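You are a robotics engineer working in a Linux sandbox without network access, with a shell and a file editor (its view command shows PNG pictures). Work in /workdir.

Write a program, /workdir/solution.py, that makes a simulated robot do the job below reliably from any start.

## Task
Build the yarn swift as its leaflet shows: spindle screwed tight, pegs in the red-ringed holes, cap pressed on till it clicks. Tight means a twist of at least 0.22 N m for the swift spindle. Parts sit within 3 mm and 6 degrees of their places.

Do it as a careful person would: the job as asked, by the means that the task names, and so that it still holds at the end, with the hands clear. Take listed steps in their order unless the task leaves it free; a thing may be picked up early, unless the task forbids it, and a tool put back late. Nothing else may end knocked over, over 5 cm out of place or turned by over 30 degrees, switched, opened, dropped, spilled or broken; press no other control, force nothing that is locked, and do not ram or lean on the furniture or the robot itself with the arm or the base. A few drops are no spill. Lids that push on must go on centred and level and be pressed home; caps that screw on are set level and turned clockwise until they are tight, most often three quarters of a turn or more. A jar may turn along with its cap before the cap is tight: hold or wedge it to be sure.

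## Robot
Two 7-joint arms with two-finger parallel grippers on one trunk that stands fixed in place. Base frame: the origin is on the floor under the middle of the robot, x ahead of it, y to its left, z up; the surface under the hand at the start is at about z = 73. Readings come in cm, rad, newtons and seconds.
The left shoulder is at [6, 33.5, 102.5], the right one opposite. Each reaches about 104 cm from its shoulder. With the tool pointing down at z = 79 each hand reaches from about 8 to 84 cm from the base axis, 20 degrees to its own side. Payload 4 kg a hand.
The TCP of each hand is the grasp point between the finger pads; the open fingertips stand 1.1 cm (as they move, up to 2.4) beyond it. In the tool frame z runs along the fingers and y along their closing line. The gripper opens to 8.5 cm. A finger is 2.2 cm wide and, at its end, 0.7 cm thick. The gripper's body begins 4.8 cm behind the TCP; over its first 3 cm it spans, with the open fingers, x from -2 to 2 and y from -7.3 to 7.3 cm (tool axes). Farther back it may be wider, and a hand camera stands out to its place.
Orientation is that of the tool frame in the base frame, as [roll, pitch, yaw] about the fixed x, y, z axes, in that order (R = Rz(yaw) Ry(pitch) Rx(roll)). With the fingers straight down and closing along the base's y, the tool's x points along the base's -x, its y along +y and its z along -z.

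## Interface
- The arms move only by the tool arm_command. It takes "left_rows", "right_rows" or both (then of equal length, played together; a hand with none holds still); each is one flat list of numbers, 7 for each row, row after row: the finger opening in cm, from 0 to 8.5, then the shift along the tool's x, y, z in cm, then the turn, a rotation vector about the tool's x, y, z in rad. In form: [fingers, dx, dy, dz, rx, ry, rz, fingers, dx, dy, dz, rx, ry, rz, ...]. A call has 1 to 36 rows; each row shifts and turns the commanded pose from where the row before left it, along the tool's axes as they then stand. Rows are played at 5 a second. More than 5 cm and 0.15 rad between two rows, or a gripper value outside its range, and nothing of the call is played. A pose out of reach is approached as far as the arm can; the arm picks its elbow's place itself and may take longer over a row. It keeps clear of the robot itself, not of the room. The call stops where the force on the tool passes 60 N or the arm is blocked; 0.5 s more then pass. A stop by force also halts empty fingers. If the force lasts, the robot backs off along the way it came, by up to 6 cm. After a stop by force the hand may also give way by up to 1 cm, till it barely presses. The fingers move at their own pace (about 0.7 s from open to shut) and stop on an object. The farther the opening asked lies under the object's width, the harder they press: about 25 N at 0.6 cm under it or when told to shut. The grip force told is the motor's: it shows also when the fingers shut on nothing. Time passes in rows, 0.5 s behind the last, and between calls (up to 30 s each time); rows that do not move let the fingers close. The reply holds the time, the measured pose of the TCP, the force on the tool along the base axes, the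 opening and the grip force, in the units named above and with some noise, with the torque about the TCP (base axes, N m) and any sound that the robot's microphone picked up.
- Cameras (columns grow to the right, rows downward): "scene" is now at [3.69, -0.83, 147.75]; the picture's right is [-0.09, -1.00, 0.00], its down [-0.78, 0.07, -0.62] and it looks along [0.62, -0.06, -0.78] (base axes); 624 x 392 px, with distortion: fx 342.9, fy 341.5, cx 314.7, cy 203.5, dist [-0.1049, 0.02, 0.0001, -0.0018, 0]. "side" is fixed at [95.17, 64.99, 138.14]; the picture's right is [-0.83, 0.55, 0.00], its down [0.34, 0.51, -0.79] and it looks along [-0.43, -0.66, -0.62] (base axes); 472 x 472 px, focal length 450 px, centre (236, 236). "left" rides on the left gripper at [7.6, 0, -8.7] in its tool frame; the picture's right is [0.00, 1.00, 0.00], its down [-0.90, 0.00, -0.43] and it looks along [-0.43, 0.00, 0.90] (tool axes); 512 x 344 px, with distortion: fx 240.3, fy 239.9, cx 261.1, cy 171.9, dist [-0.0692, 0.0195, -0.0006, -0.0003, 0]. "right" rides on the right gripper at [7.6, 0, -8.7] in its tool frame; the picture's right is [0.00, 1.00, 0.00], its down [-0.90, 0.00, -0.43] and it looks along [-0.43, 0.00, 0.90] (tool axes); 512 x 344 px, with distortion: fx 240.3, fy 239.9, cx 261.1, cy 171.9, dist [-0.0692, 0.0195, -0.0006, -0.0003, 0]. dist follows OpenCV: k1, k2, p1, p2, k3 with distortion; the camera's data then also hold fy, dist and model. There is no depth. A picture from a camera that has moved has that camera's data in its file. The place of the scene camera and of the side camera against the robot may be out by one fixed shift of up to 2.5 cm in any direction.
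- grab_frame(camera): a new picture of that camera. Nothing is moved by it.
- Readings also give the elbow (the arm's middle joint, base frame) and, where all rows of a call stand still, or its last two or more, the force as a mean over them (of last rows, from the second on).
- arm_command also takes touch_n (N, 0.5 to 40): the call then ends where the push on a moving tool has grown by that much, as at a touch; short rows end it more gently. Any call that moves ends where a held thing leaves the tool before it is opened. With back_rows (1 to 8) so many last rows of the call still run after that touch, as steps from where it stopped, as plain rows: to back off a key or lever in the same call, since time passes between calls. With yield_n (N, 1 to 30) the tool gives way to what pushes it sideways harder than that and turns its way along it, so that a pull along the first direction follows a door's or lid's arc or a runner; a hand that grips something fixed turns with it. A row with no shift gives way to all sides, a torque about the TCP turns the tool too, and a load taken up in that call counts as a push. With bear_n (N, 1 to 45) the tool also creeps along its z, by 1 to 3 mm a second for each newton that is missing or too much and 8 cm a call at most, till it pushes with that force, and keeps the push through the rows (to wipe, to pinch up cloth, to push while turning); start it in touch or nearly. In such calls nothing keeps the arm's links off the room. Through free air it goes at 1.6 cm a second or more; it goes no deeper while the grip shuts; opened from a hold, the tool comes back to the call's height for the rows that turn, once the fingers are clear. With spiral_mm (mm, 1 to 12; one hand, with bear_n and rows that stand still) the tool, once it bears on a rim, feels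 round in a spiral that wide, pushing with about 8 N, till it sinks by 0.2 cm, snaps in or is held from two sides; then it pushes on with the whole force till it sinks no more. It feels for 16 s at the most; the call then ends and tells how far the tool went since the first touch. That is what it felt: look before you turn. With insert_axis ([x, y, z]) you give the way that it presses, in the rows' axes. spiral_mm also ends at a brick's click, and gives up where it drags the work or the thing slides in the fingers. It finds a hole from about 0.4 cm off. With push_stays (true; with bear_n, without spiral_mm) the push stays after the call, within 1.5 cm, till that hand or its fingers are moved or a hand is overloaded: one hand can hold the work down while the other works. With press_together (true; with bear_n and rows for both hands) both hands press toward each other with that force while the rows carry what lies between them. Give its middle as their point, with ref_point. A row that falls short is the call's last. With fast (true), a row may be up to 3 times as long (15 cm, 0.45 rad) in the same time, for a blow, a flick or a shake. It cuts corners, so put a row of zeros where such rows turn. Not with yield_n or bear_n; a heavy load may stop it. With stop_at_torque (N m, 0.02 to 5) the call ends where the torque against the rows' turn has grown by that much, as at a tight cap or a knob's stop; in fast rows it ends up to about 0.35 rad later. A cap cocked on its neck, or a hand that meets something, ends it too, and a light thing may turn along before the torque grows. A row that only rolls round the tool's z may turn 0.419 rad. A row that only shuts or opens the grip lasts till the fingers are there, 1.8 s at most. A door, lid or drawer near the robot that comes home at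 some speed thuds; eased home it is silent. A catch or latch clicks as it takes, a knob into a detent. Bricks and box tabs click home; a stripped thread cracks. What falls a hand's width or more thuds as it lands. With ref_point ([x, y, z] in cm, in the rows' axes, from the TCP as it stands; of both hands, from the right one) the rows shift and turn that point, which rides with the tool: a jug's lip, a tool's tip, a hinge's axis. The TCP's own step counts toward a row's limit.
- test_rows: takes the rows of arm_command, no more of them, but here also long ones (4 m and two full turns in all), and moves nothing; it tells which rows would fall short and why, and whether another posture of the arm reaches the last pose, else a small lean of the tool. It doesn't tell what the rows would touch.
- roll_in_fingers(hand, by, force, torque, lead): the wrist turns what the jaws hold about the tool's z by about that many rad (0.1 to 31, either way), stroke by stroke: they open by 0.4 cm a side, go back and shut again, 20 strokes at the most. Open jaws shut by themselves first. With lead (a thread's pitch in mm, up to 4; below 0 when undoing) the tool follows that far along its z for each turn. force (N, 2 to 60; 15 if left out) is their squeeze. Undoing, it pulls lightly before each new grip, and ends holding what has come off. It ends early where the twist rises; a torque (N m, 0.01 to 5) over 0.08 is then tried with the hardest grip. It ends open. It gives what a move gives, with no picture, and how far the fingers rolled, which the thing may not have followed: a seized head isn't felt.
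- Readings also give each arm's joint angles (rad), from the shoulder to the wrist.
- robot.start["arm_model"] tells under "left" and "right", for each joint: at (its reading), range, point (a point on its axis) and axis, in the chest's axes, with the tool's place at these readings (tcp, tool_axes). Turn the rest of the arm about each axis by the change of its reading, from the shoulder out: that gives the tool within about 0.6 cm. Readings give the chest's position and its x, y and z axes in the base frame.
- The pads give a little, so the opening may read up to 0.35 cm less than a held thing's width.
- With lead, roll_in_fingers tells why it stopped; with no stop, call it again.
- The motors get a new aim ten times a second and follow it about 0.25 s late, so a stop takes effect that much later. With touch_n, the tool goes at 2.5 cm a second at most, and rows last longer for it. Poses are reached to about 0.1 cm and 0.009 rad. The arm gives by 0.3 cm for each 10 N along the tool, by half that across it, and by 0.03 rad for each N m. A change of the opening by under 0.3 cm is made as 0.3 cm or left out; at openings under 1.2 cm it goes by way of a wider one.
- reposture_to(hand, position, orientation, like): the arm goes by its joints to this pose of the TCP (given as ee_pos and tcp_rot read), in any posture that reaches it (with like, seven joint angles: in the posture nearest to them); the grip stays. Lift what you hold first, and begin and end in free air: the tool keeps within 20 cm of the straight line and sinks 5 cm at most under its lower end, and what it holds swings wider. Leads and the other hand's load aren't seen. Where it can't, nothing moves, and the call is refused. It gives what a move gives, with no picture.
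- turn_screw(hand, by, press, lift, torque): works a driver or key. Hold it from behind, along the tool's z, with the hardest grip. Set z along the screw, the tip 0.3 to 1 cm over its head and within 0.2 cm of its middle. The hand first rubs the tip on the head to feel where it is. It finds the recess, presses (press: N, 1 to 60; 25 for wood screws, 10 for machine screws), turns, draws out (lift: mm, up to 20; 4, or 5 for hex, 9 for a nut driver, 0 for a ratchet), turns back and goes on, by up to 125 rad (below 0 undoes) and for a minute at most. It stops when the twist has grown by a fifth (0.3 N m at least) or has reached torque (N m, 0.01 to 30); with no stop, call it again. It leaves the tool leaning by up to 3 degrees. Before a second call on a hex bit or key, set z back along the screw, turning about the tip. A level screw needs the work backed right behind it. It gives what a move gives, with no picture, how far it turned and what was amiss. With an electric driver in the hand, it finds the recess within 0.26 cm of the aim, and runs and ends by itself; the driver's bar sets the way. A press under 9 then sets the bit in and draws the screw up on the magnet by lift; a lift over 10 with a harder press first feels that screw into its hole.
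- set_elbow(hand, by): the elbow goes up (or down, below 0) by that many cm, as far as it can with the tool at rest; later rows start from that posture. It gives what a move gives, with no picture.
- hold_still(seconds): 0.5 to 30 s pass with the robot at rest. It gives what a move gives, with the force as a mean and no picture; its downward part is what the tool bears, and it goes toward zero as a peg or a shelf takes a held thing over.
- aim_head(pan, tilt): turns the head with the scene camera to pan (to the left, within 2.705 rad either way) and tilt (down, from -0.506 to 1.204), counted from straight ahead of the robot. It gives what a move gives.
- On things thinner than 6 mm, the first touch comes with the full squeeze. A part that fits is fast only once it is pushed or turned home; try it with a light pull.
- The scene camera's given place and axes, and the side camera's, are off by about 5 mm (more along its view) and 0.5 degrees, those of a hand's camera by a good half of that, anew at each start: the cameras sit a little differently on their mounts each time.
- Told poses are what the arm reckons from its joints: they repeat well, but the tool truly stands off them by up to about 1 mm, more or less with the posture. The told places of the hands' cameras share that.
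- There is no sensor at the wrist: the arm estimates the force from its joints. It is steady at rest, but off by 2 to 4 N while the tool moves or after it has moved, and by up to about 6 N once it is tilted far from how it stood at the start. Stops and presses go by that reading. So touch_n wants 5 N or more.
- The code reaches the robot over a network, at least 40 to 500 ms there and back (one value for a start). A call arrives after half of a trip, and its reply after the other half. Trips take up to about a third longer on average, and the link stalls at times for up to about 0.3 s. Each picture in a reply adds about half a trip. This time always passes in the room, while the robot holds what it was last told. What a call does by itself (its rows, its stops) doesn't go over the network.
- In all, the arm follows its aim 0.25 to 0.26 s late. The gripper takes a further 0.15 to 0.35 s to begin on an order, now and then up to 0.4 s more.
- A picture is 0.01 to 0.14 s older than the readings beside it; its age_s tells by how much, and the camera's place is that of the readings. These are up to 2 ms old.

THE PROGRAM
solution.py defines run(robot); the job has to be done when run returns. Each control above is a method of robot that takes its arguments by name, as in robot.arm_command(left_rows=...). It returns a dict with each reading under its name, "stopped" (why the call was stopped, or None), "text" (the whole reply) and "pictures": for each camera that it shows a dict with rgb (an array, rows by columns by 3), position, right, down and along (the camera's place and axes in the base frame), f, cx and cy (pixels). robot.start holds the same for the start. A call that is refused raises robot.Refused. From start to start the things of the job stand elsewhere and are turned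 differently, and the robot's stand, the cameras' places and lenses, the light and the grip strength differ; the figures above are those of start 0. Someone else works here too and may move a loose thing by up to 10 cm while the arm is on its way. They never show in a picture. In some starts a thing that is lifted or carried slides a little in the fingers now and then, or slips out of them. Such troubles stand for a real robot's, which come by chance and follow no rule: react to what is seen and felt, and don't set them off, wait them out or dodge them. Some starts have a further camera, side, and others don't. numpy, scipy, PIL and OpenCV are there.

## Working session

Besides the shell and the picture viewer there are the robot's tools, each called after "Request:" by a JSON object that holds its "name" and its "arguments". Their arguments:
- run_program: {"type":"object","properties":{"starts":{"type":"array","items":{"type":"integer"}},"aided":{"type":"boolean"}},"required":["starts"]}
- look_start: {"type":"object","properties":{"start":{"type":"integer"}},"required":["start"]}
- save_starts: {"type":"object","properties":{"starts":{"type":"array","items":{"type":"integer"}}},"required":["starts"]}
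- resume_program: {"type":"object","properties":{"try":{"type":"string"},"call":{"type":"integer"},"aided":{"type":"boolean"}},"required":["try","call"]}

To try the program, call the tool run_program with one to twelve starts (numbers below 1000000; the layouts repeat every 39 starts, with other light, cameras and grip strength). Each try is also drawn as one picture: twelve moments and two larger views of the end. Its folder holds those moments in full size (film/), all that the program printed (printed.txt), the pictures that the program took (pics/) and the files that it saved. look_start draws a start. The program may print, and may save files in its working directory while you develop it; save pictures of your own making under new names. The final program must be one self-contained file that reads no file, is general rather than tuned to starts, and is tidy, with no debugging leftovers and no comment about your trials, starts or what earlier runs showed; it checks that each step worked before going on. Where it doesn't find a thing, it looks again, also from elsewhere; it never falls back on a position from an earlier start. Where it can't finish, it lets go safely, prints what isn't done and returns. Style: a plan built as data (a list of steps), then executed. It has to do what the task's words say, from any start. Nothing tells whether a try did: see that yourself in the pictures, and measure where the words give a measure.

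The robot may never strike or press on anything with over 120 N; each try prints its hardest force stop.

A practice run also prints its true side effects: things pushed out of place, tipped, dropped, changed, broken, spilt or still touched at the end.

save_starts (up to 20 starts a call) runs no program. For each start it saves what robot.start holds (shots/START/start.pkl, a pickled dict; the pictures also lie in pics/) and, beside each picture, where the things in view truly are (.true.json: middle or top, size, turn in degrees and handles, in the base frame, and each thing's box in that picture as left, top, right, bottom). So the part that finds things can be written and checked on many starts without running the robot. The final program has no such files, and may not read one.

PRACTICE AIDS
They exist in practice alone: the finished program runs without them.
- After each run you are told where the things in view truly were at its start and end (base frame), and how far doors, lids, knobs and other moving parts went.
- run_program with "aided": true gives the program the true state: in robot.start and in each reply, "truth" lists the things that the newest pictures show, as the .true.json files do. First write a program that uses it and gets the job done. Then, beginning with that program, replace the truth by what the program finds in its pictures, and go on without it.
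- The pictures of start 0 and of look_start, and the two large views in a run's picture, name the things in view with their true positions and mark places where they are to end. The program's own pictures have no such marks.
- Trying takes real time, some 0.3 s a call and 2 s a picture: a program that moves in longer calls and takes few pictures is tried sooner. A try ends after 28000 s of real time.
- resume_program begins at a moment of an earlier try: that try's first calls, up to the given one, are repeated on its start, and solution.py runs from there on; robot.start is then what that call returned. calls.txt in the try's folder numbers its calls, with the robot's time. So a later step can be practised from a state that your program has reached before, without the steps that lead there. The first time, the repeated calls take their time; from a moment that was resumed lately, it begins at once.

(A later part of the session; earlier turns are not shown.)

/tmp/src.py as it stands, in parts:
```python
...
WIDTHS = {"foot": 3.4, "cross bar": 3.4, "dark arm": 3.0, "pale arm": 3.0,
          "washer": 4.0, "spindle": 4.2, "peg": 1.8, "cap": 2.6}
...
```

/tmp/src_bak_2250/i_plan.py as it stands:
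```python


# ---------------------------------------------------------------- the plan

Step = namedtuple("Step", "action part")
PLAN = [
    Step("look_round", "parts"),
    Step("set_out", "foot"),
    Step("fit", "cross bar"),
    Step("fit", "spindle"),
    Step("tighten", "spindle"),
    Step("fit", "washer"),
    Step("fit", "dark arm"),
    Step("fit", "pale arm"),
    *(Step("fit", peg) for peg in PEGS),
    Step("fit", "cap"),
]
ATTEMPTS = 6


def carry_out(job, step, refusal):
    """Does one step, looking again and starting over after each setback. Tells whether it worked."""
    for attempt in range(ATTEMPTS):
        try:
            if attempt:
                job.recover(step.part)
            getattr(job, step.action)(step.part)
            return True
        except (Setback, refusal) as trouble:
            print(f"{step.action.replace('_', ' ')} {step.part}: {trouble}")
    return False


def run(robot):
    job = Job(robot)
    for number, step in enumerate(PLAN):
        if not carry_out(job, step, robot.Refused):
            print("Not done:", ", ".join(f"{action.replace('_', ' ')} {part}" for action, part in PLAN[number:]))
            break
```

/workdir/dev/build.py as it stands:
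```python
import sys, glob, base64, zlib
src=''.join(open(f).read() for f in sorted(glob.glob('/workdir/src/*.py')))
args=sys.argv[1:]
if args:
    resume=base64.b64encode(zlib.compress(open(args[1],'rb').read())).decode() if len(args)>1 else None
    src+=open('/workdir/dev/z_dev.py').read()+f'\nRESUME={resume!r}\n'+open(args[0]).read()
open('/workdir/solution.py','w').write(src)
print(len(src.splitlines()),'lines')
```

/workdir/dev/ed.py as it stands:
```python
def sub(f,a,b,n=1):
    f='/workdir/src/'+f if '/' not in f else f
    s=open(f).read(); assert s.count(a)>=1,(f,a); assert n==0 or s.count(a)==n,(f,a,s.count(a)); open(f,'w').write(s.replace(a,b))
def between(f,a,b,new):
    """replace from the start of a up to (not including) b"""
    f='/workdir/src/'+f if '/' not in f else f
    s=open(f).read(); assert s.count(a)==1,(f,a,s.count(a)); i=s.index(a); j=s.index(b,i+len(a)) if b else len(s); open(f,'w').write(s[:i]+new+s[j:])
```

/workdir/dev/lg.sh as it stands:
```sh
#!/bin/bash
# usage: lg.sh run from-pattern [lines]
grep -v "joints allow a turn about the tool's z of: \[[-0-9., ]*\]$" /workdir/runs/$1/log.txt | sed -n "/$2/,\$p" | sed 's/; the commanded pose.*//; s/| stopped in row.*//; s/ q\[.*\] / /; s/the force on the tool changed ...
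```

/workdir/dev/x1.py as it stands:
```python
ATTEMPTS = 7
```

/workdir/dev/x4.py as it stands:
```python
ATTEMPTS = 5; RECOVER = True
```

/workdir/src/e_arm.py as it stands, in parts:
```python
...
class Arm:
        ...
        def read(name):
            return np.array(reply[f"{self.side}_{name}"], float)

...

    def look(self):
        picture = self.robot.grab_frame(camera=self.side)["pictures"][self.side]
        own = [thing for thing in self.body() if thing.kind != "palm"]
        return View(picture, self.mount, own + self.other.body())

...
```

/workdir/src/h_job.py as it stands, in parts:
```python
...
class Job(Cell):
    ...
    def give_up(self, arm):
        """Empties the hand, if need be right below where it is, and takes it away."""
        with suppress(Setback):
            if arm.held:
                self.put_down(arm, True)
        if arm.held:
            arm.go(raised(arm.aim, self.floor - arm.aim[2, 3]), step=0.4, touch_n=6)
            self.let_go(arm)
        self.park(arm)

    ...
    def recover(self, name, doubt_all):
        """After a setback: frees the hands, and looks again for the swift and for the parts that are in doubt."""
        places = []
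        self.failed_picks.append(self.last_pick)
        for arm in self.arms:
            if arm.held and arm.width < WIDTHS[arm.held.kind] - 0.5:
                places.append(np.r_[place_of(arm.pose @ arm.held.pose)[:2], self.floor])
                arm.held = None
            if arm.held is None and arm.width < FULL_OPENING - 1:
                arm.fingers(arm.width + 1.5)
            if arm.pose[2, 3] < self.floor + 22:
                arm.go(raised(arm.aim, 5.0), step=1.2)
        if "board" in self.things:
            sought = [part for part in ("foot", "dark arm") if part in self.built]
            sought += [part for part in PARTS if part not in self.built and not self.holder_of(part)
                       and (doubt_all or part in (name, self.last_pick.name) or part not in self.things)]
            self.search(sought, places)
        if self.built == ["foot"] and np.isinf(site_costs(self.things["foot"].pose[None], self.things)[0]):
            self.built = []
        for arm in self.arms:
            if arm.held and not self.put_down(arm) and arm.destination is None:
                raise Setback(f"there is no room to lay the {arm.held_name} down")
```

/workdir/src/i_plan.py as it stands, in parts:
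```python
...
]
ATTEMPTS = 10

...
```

```bash
cd /workdir && bash dev/lg.sh 025_start45 "recover" 400 | grep -v "fit[0-9]\|^locate\|^find_again\|^compare\|^watch\|^park" | cut -c1-150 | sed 's/ M\[.*\]//' | head -90
```

```text
recover peg 4 
  #235 t600.8 l n6  p[64.48, 15.67, 88.6] w8.53 F[0.5, 0.1, 1.5]  
  #236 t602.0 r n1  p[58.04, -13.04, 92.05] w2.51 F[0.1, -1.4, -0.6]  
  #237 t603.8 r n6  p[58.03, -12.97, 97.05] w2.51 F[0.5, -1.9, -1.2]  
search  
  #238 t607.1 r n8  p[58.5, -11.24, 93.94] w8.53 F[0.4, -2.0, 0.3]  
     anyhow peg [ 53.9 -16.2  74.7] yaw 126 z [0.81 0.59 0.  ] over False share 0.58 merit 13
fit peg 4
set_aside peg 4 
uncover peg 4
swing 
  #240 t619.7 r n14  p[43.14, -46.07, 99.77] w8.53 F[0.8, 0.5, 0.5] 
  #241 t624.5 l n18  p[56.93, -8.82, 87.4] w4.0 F[-1.3, 0.7, 3.6] 
  #243 t626.0 l n2  p[57.03, -8.88, 86.28] w4.0 F[-1.5, 0.8, 1.4]  
  #244 t628.6 l n10 {'touch_n': 8} p[56.99, -8.87, 82.3] w4.0 F[-1.0, 0.1, 1.0] 
  #245 t632.5 l n17 {'touch_n': 10} p[55.03, -6.1, 82.41] w4.0 F[-0.3, -0.3, 1.0] 
  #246 t634.3 l n6  p[55.05, -6.04, 87.36] w4.0 F[0.9, 0.2, 0.7]  
pick peg 4 [right cost 3.2 open 4.0]
  #248 t643.6 l n18  p[42.69, 46.01, 99.77] w4.0 F[-1.2, 1.2, 1.3] 
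  #249 t647.8 r n14  p[56.26, -14.5, 81.42] w4.03 F[0.1, -1.1, 2.3] 
turns_out_reversed peg 4 
  SETBACK in pick: the fingers have no room beside the peg 4
  SETBACK in set_aside: the fingers have no room beside the peg 4
  SETBACK in fit: the fingers have no room beside the peg 4
recover peg 4
  #251 t649.3 l n1  p[42.7, 46.0, 99.77] w5.49 F[-0.6, 0.8, -0.5]  
  #252 t650.5 r n1  p[56.27, -14.51, 81.45] w5.52 F[0.0, -1.2, 2.3]  
  #253 t652.3 r n6  p[56.25, -14.55, 86.53] w5.52 F[0.0, -1.6, -1.0]  
search  
  #254 t655.0 r n6  p[56.23, -14.55, 86.5] w8.53 F[0.1, -1.6, -0.9]  
fit peg 4
set_aside peg 4 
uncover peg 4
pick peg 4 [left cost 3.0 open 4.0]
  #256 t664.9 r n14  p[43.0, -46.05, 99.87] w8.53 F[1.3, -0.3, -1.8] 
  #257 t670.1 l n21  p[54.96, -15.34, 81.97] w4.0 F[-1.2, 2.0, 1.8] 
turns_out_reversed peg 4 
  SETBACK in pick: the peg 4 lies the other way round
  SETBACK in set_aside: the peg 4 lies the other way round
  SETBACK in fit: the peg 4 lies the other way round
recover peg 4
  #259 t671.6 l n1  p[54.96, -15.34, 82.02] w5.49 F[-1.0, 2.0, 1.9]  
  #260 t673.4 l n6  p[54.91, -15.35, 87.03] w5.49 F[-1.7, 0.5, 1.5]  
search  
  #261 t676.5 r n11  p[52.2, -30.92, 84.78] w8.53 F[1.8, -1.5, 1.8] 
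fit peg 4
set_aside peg 4 
uncover peg 4
pick peg 4 [left cost 2.8 open 4.0]
  #263 t686.1 l n10  p[51.65, -17.91, 81.59] w4.0 F[-1.3, 0.5, -0.1] 
turns_out_reversed peg 4 
  #265 t687.4 l n2  p[51.77, -17.96, 80.54] w4.0 F[2.3, -1.6, 2.2]  
  #266 t690.0 l n10 {'touch_n': 8} p[51.73, -17.92, 76.48] w4.0 F[1.4, -0.8, 0.6] 
  #267 t691.4 l n1  p[51.73, -17.94, 76.56] w1.77 F[1.0, -0.4, 3.0]  
  #268 t692.9 l n5  p[51.78, -17.94, 79.5] w1.77 F[0.2, -0.3, 0.3]  
set_down left 
  #269 t696.0 r n11  p[42.95, -46.05, 99.83] w8.53 F[0.8, -1.0, -1.0] 
  #270 t699.8 l n16  p[50.61, -28.39, 78.52] w1.77 F[0.1, 0.9, 0.5] 
  #271 t703.0 l n13 {'touch_n': 6} p[50.54, -28.49, 76.54] w1.77 F[-0.8, 0.8, 2.7] 
let_go left
  #272 t704.0 l n1  p[50.51, -28.5, 76.49] w2.85 F[-1.5, 0.0, 3.3]  
  #273 t705.8 l n6  p[50.47, -28.49, 81.42] w2.85 F[-1.8, -0.4, -0.2]  
pick peg 4 [right cost 6.6 open 4.0]
  #274 t711.7 l n23  p[42.88, 45.92, 99.93] w2.85 F[-0.8, 1.3, 3.3] 
  #275 t715.9 r n15  p[51.57, -30.22, 81.51] w4.0 F[5.4, -3.7, -0.3] 
turns_out_reversed peg 4 
  #277 t717.2 r n2  p[51.58, -30.21, 80.48] w4.0 F[5.6, -3.2, 1.8]  
  #278 t719.8 r n10 {'touch_n': 8} p[51.62, -30.21, 76.54] w4.0 F[4.7, -3.6, 1.7] 
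  #279 t721.6 r n1  p[51.6, -30.24, 76.55] w1.77 F[4.6, -3.6, 1.2]  
  #280 t723.2 r n5  p[51.58, -30.29, 79.56] w1.77 F[4.7, -3.2, -0.7]  
  #281 t726.3 r n29  p[51.63, -22.63, 85.24] w0.96 F[-0.3, -1.2, -0.3] stopped in row 12: the held thing left the tool
  SETBACK in travel: the right hand did not get there (stopped in row 12: the held thing left the tool
  SETBACK in fit: the right hand did not get there (stopped in row 12: the held thing left the tool
recover peg 4
  #282 t727.5 l n1  p[42.88, 45.88, 99.92] w4.37 F[0.0, 0.5, 0.7]  
  #283 t728.6 r n1  p[51.64, -22.65, 85.24] w2.45 F[0.1, -1.2, 0.0]  
  #284 t730.4 r n6  p[51.61, -22.66, 90.22] w2.45 F[-0.3, -2.3, -0.6]  
search  
  #285 t733.3 r n11  p[42.97, -46.01, 99.81] w2.45 F[1.2, 0.5, -0.7] 
  #286 t737.3 repostu r n0 {'position': [43.0, -46.0, 99.86648614971438]} p[43.04, -46.02, 99.9] w2.45 F[0.4, -0.4, 0.0] 
  #287 t741.1 r n11  p[52.42, -27.34, 91.3] w8.53 F[1.1, -2.4, 1.0] 
     anyhow peg [ 52.8 -20.7  74.8] yaw -103 z [-0.39 -0.92  0.  ] over False share 0.82 merit 55
  #289 t748.9 l n17  p[54.94, -3.6, 87.97] w8.49 F[-0.1, 0.8, -1.3] 
fit peg 4
set_aside peg 4 
uncover peg 4
pick peg 4 [left cost 2.9 open 4.0]
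  #291 t757.5 r n11  p[42.91, -46.06, 99.85] w8.53 F[-0.4, -0.4, 0.7] 
  #292 t760.6 l n10  p[51.71, -23.33, 81.65] w4.0 F[1.8, 0.4, 1.9] 
turns_out_reversed peg 4 
```

```bash
cd /workdir && sed -i 's/^ATTEMPTS = 10/ATTEMPTS = 14/' src/i_plan.py && echo "ATTEMPTS = 2; RECOVER = True; STOP = 7" > dev/x4.py; python3 dev/build.py dev/x4.py runs/023_start46/state_154.pkl
```

```text
2428 lines
```

Request:
{"name": "resume_program", "arguments": {"try": "023_start46", "call": 154}}

```text
start 46: the program ran to its end; ended at 702 s after 75 calls; force stops 0; side effects: none; picture: runs/026_start46/film.png
truly, at the start (base frame, cm): swift foot middle [53.3, -2.3, 74.9], turned 32.0 degrees; short cross bar middle [57.5, 29.9, 74.9], turned 167.0 degrees; white nylon washer middle [48.6, 37.4, 74.9], turned -90.0 degrees; dark swift arm middle [38.7, 24.3, 74.7], turned -90.0 degrees; pale swift arm middle [38.1, -22.8, 74.7], turned -84.0 degrees; skein peg middle [54.0, -22.6, 78.9], turned -90.0 degrees; skein peg middle [54.0, -31.6, 78.9], turned -90.0 degrees; skein peg middle [62.0, -22.5, 78.9], turned -90.0 degrees; skein peg middle [62.0, -31.5, 78.9], turned -90.0 degrees; swift spindle middle [62.3, 40.3, 76.0], turned 126.0 degrees; red spindle cap middle [63.8, -38.8, 75.2], turned 70.0 degrees; red jumper middle [47.5, -57.4, 75.3], its own corners (two of the hem, then the upper outer ends) [[44.4, -51.2, 73.3], [56.4, -66.1, 73.3], [47.9, -64.6, 76.5], [44.7, -55.5, 73.1]], the middle of its top edge [53.8, -57.4, 73.4], 18% lying open; green work board middle [62.8, 2.5, 74.4], turned -90.0 degrees; yarn swift leaflet middle [81.9, 2.6, 87.2], turned -90.0 degrees
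truly, at the end (base frame, cm): swift foot middle [51.9, -1.6, 74.9], turned 90.0 degrees; short cross bar middle [51.9, -1.6, 74.9], turned 180.0 degrees; white nylon washer middle [47.6, -7.2, 74.1], turned -137.0 degrees; dark swift arm middle [51.9, -1.6, 80.1], turned -45.0 degrees; pale swift arm middle [38.1, -22.8, 74.7], turned -84.0 degrees; skein peg middle [54.0, -22.6, 78.9], turned -90.0 degrees; skein peg middle [54.0, -31.6, 78.9], turned -90.0 degrees; skein peg middle [62.0, -22.5, 78.9], turned -90.0 degrees; skein peg middle [62.0, -31.5, 78.9], turned -90.0 degrees; swift spindle middle [51.9, -1.6, 78.4], turned 10.0 degrees; red spindle cap middle [63.7, -38.8, 75.2], turned 70.0 degrees; red jumper middle [47.5, -57.4, 75.3], its own corners (two of the hem, then the upper outer ends) [[44.4, -51.2, 73.3], [56.4, -66.1, 73.3], [47.9, -64.6, 76.5], [44.7, -55.5, 73.1]], the middle of its top edge [53.8, -57.4, 73.4], 18% lying open
dark arm (fit): the dark arm is 0.4 cm off its seat
dark arm (fit): the dark arm did not come up (stopped in row 5 (left hand): the held thing left the tool; the commanded pose is now the measured one)
Not done Step(action='fit', part='dark arm')
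sim time 702.4 calls 229
```

```bash
cd /workdir && bash dev/lg.sh 026_start46 "recover" 400 | grep -v "fit[0-9]\|^locate\|^find_again\|^compare\|^watch\|^park" | cut -c1-150 | sed 's/ M\[.*\]//' | sed -n '5,38p;62,100p'
```

```text
search  
  #158 t526.5 r n6  p[51.06, -3.98, 92.35] w8.52 F[-1.1, -0.3, -0.8]  
     anyhow dark arm [46.  -4.8 76.6] yaw 140 z [ 0. -0.  1.] over True share 0.83 merit 148
fit dark arm
set_aside dark arm 
pick dark arm [left cost 0.1 open 5.2]
  #160 t547.3 r n15  p[43.04, -46.04, 99.86] w8.52 F[0.5, -1.2, -0.9] 
  #161 t551.7 l n17  p[43.16, -2.62, 83.34] w5.25 F[-0.7, 0.1, 0.7] 
turns_out_reversed dark arm 
  #163 t553.0 l n2  p[43.23, -2.44, 82.42] w5.25 F[0.2, -0.6, 0.6]  
  #164 t555.5 l n10 {'touch_n': 8} p[43.28, -2.46, 78.41] w5.25 F[0.2, 0.8, 0.2] 
  #165 t557.4 l n1  p[43.29, -2.46, 78.44] w3.0 F[0.1, 0.9, 0.3]  
  #166 t558.9 l n5  p[43.32, -2.53, 81.44] w3.0 F[-1.0, 0.8, -1.1]  
set_down left 
  #167 t562.6 l n15  p[48.84, 18.01, 78.33] w3.0 F[0.3, 0.9, -1.0] 
  #168 t565.5 l n12 {'touch_n': 6} p[48.75, 18.07, 76.45] w3.0 F[-0.7, 1.7, 4.6] 
let_go left
  #169 t567.1 l n1  p[48.74, 18.07, 76.45] w4.05 F[0.0, 1.1, 0.3]  
  #170 t568.9 l n6  p[48.71, 18.06, 81.16] w4.05 F[-0.5, -0.6, -1.1]  
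turn_over dark arm
pick dark arm [left cost 0.0 open 5.2]
  #171 t572.5 l n6  p[48.68, 18.07, 81.41] w5.25 F[-0.7, 0.0, -1.2]  
turns_out_reversed dark arm 
  #173 t573.8 l n2  p[48.74, 18.15, 80.44] w5.25 F[0.8, 0.1, 0.7]  
  #174 t576.4 l n10 {'touch_n': 8} p[48.82, 18.1, 76.41] w5.25 F[0.4, -0.3, 1.3] 
  #175 t578.4 l n1  p[48.82, 18.1, 76.44] w3.0 F[0.3, -0.5, 1.4]  
  #176 t579.9 l n5  p[48.81, 18.14, 79.48] w3.0 F[0.8, 0.6, -0.6]  
  #177 t586.8 l n29  p[60.38, 2.68, 106.82] w3.0 F[-1.3, 0.7, 0.2] 
  #178 t591.5 r n18  p[54.08, -7.99, 104.95] w5.25 F[-4.2, 2.9, 1.1] 
  #179 t595.1 r n13 {'touch_n': 10} p[53.86, -0.86, 105.06] w5.25 F[-4.1, 3.5, 0.5] 
  #180 t596.9 r n1  p[53.84, -0.89, 105.1] w3.0 F[-2.0, 4.9, -0.5]  
  #181 t598.2 l n1  p[60.35, 2.68, 106.81] w5.25 F[-0.6, 0.3, 0.9]  
  #182 t600.2 l n7  p[60.32, 9.7, 106.82] w5.25 F[-1.0, -0.2, 0.4]  
  #183 t606.0 l n26  p[42.93, 46.0, 99.82] w5.25 F[-1.6, -0.8, -0.4] 
  #206 t652.6 r n25 {'touch_n': 6} p[54.37, -4.03, 82.04] w3.0 F[-0.8, -0.6, -1.8] 
let_go right
  #207 t653.5 r n1  p[54.39, -4.13, 82.05] w4.05 F[-1.4, 0.3, 0.5]  
  #208 t655.3 r n6  p[54.31, -4.07, 87.07] w4.05 F[-1.9, 2.2, -3.0]  
  SETBACK in fit: the dark arm is 0.4 cm off its seat
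recover dark arm
  #211 t658.3 l n6  p[57.76, 8.15, 89.65] w8.52 F[0.2, -0.4, 1.5]  
  #212 t659.5 r n1  p[54.31, -4.06, 87.04] w5.55 F[-1.9, 2.4, -2.9]  
  #213 t661.2 r n6  p[54.31, -4.15, 92.11] w5.55 F[-0.1, 1.8, -1.2]  
search  
  #214 t663.9 r n6  p[54.31, -4.13, 92.12] w8.52 F[0.0, 1.8, -1.5]  
fit dark arm
set_aside dark arm 
pick dark arm [left cost 0.1 open 5.2]
  #217 t673.9 r n15  p[42.89, -45.99, 99.79] w8.52 F[-0.2, 2.1, -1.2] 
  #218 t678.1 repostu r n0 {'position': [43.0, -46.0, 99.83328967342801]} p[42.99, -46.01, 99.84] w8.52 F[-1.8, 1.5, -0.9] 
  #219 t682.7 l n17  p[49.46, 0.79, 86.86] w5.25 F[-0.8, 0.4, -0.3] 
turns_out_reversed dark arm 
  #221 t684.1 l n2  p[49.45, 0.71, 85.85] w5.25 F[-0.7, 0.6, 0.1]  
  #222 t686.6 l n10 {'touch_n': 8} p[49.49, 0.72, 81.89] w5.25 F[-0.8, 0.9, 0.4] 
  #223 t688.5 l n1  p[49.49, 0.71, 81.91] w3.0 F[-0.8, 0.7, 0.4]  
  #224 t690.1 l n5  p[49.53, 0.73, 84.93] w1.95 F[-0.2, 0.8, 0.4]  stopped in row 5: the held thing left the tool
  SETBACK in pick: the dark arm did not come up (stopped in row 5: the held thing left the tool
  SETBACK in set_aside: the dark arm did not come up (stopped in row 5: the held thing left the tool
  SETBACK in fit: the dark arm did not come up (stopped in row 5: the held thing left the tool
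=== gave up at call 224
      board      [62.8   2.46 73.83]  0.4
      pale arm   [ 38.04 -22.79  73.83]  95.8
      peg 1      [ 53.96 -22.61  75.43]  3.4
      peg 2      [ 54.01 -31.63  75.43]  4.7
      peg 3      [ 61.99 -22.57  75.43]  4.6
      peg 4      [ 62.05 -31.58  75.43]  -4.7
      cap        [ 63.73 -38.81  73.83]  -0.6
      foot       [51.92 -1.68 73.83]  89.8
      cross bar  [51.92 -1.68 73.83]  179.8
      spindle    [51.92 -1.68 75.83]  89.8
      washer     [51.92 -1.68 79.23]  89.8
give_up left
put_down left 
```

View /workdir/runs/026_start46/film.png

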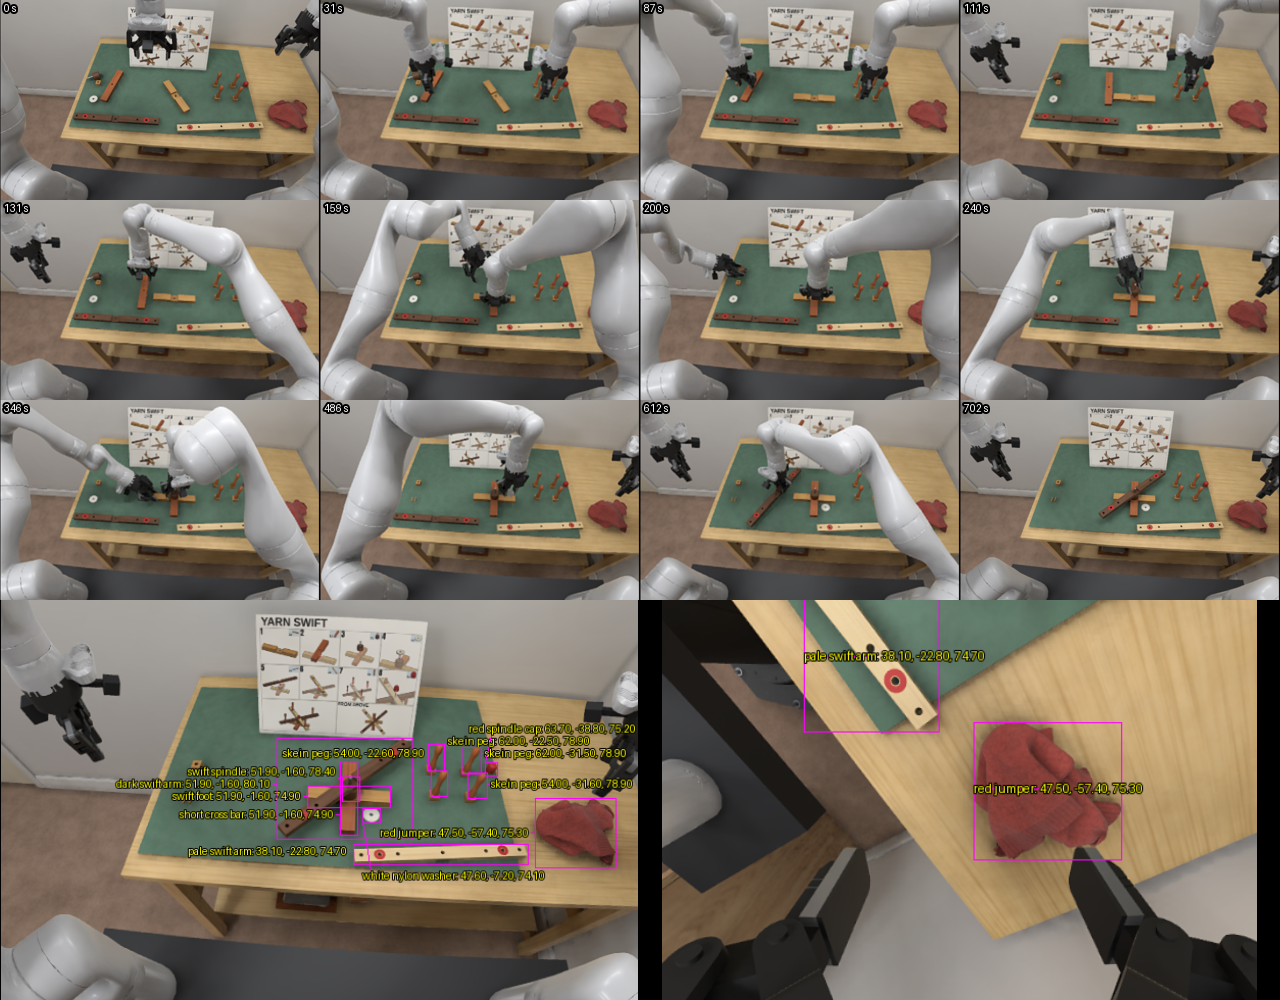

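```bash
cd /workdir && python3 - <<'EOF'
exec(open('dev/ed.py').read())
sub('h_job.py','''        """Empties the hand, if need be right below where it is, and takes it away."""
''','''        """Empties the hand, if need be right below where it is, and takes it away."""
        if arm.has_lost_load():
            arm.held = None
''')
sub('h_job.py','if arm.held and arm.width < WIDTHS[arm.held.kind] - 0.5:','if arm.has_lost_load():')
sub('e_arm.py','''    def look(self):''','''    def has_lost_load(self):
        return self.held is not None and self.width < WIDTHS[self.held.kind] - 0.5

    def look(self):''')
EOF
cat dev/survey_test.py | head -40
```

```text
exec(open('/workdir/dev/lib.py').read())
from multiprocessing import Pool
cv2.setNumThreads(1)
runs={}
for d in sorted(glob.glob('/workdir/runs/01[3-9]_*')+glob.glob('/workdir/runs/0[2-9]*_*')):
    if os.path.exists(d+'/pics.pkl') and glob.glob(d+'/state_*.pkl'):
        calls=sorted(int(f.split('_')[-1][:-4]) for f in glob.glob(d+'/state_*.pkl'))
        if st(os.path.basename(d),calls[0])['number']==1: runs[int(d.split('start')[1])]=os.path.basename(d),calls[0]
def one(n):
    run,call=runs[n]; cell,S=job_from(run,call); views=[]
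    for p in pics(run):
        if p['call']>call: break
        v=View(p,S['arms'][p['cam']=='right']['mount'],[]); v.hands=[Thing('fingers',finger_shape(8.5),v.tool)]; views.append(v)
    t=time.time(); cell.things={}; cell.set_board(find_board(views,cell.floor))
    cell.find_loose(BARS+PEGS+('washer','spindle','cap'),views); t=time.time()-t
    T=truth(n); s=f'{n:3d} {t:4.1f}s'
    for name in BARS+('peg 1','washer','spindle','cap'):
        if name not in cell.things: s+=f'  {name[:4]} MISSING'; continue
        th=cell.things[name]; d=min([length((middle_of(th)-(middle_of(u) if name!='spindle' else place_of(u.pose)))[:2]) for u in T if u.kind==th.kind]+[99])
        f=fitted(th,views,cell.all_but(name),(2,)); skin=carry(th.pose,th.shape.skin())
        like,seen=colour_at((0.7*skin+0.3*middle_of(th))[None],th.kind,views,cell.all_but('board',name))
        s+=f'  {name[:4]} {d:.1f}{"!" if d>0.9 else " "}{f.share:.2f} {(like*seen).sum()/seen.sum():.2f}'
    return s+('' if all(p in cell.things for p in PEGS) else ' PEGS MISSING')
sel=[int(a) for a in sys.argv[1:]] or sorted(runs)
with Pool(min(os.cpu_count(),6)) as pool: print('\n'.join(pool.map(one,sel,1)))
```

```bash
cd /workdir && OMP_NUM_THREADS=1 python3 dev/survey_test.py > /tmp/o1 2>&1; wc -l /tmp/o1; grep "MISSING\|!\|Error" /tmp/o1; echo "ATTEMPTS = 10" > dev/x1.py; python3 dev/build.py dev/x1.py
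```

```text
48 /tmp/o1
 11  9.8s  dark 0.1 0.85 0.69  pale 0.1 0.85 0.80  foot 0.1 0.92 0.83  cros 0.1 0.89 0.81  peg  0.1 0.83 0.71  wash 0.1 0.80 0.95  spin 1.6!0.67 0.50  cap 0.1 0.87 0.66
 66 31.1s  dark MISSING  pale 0.2 0.86 0.72  foot 0.2 0.67 0.78  cros 0.1 0.65 0.78  peg  0.2 0.86 0.65  wash 0.4 0.68 0.83  spin 0.5 0.52 0.53  cap 0.1 0.90 0.71
2433 lines
```

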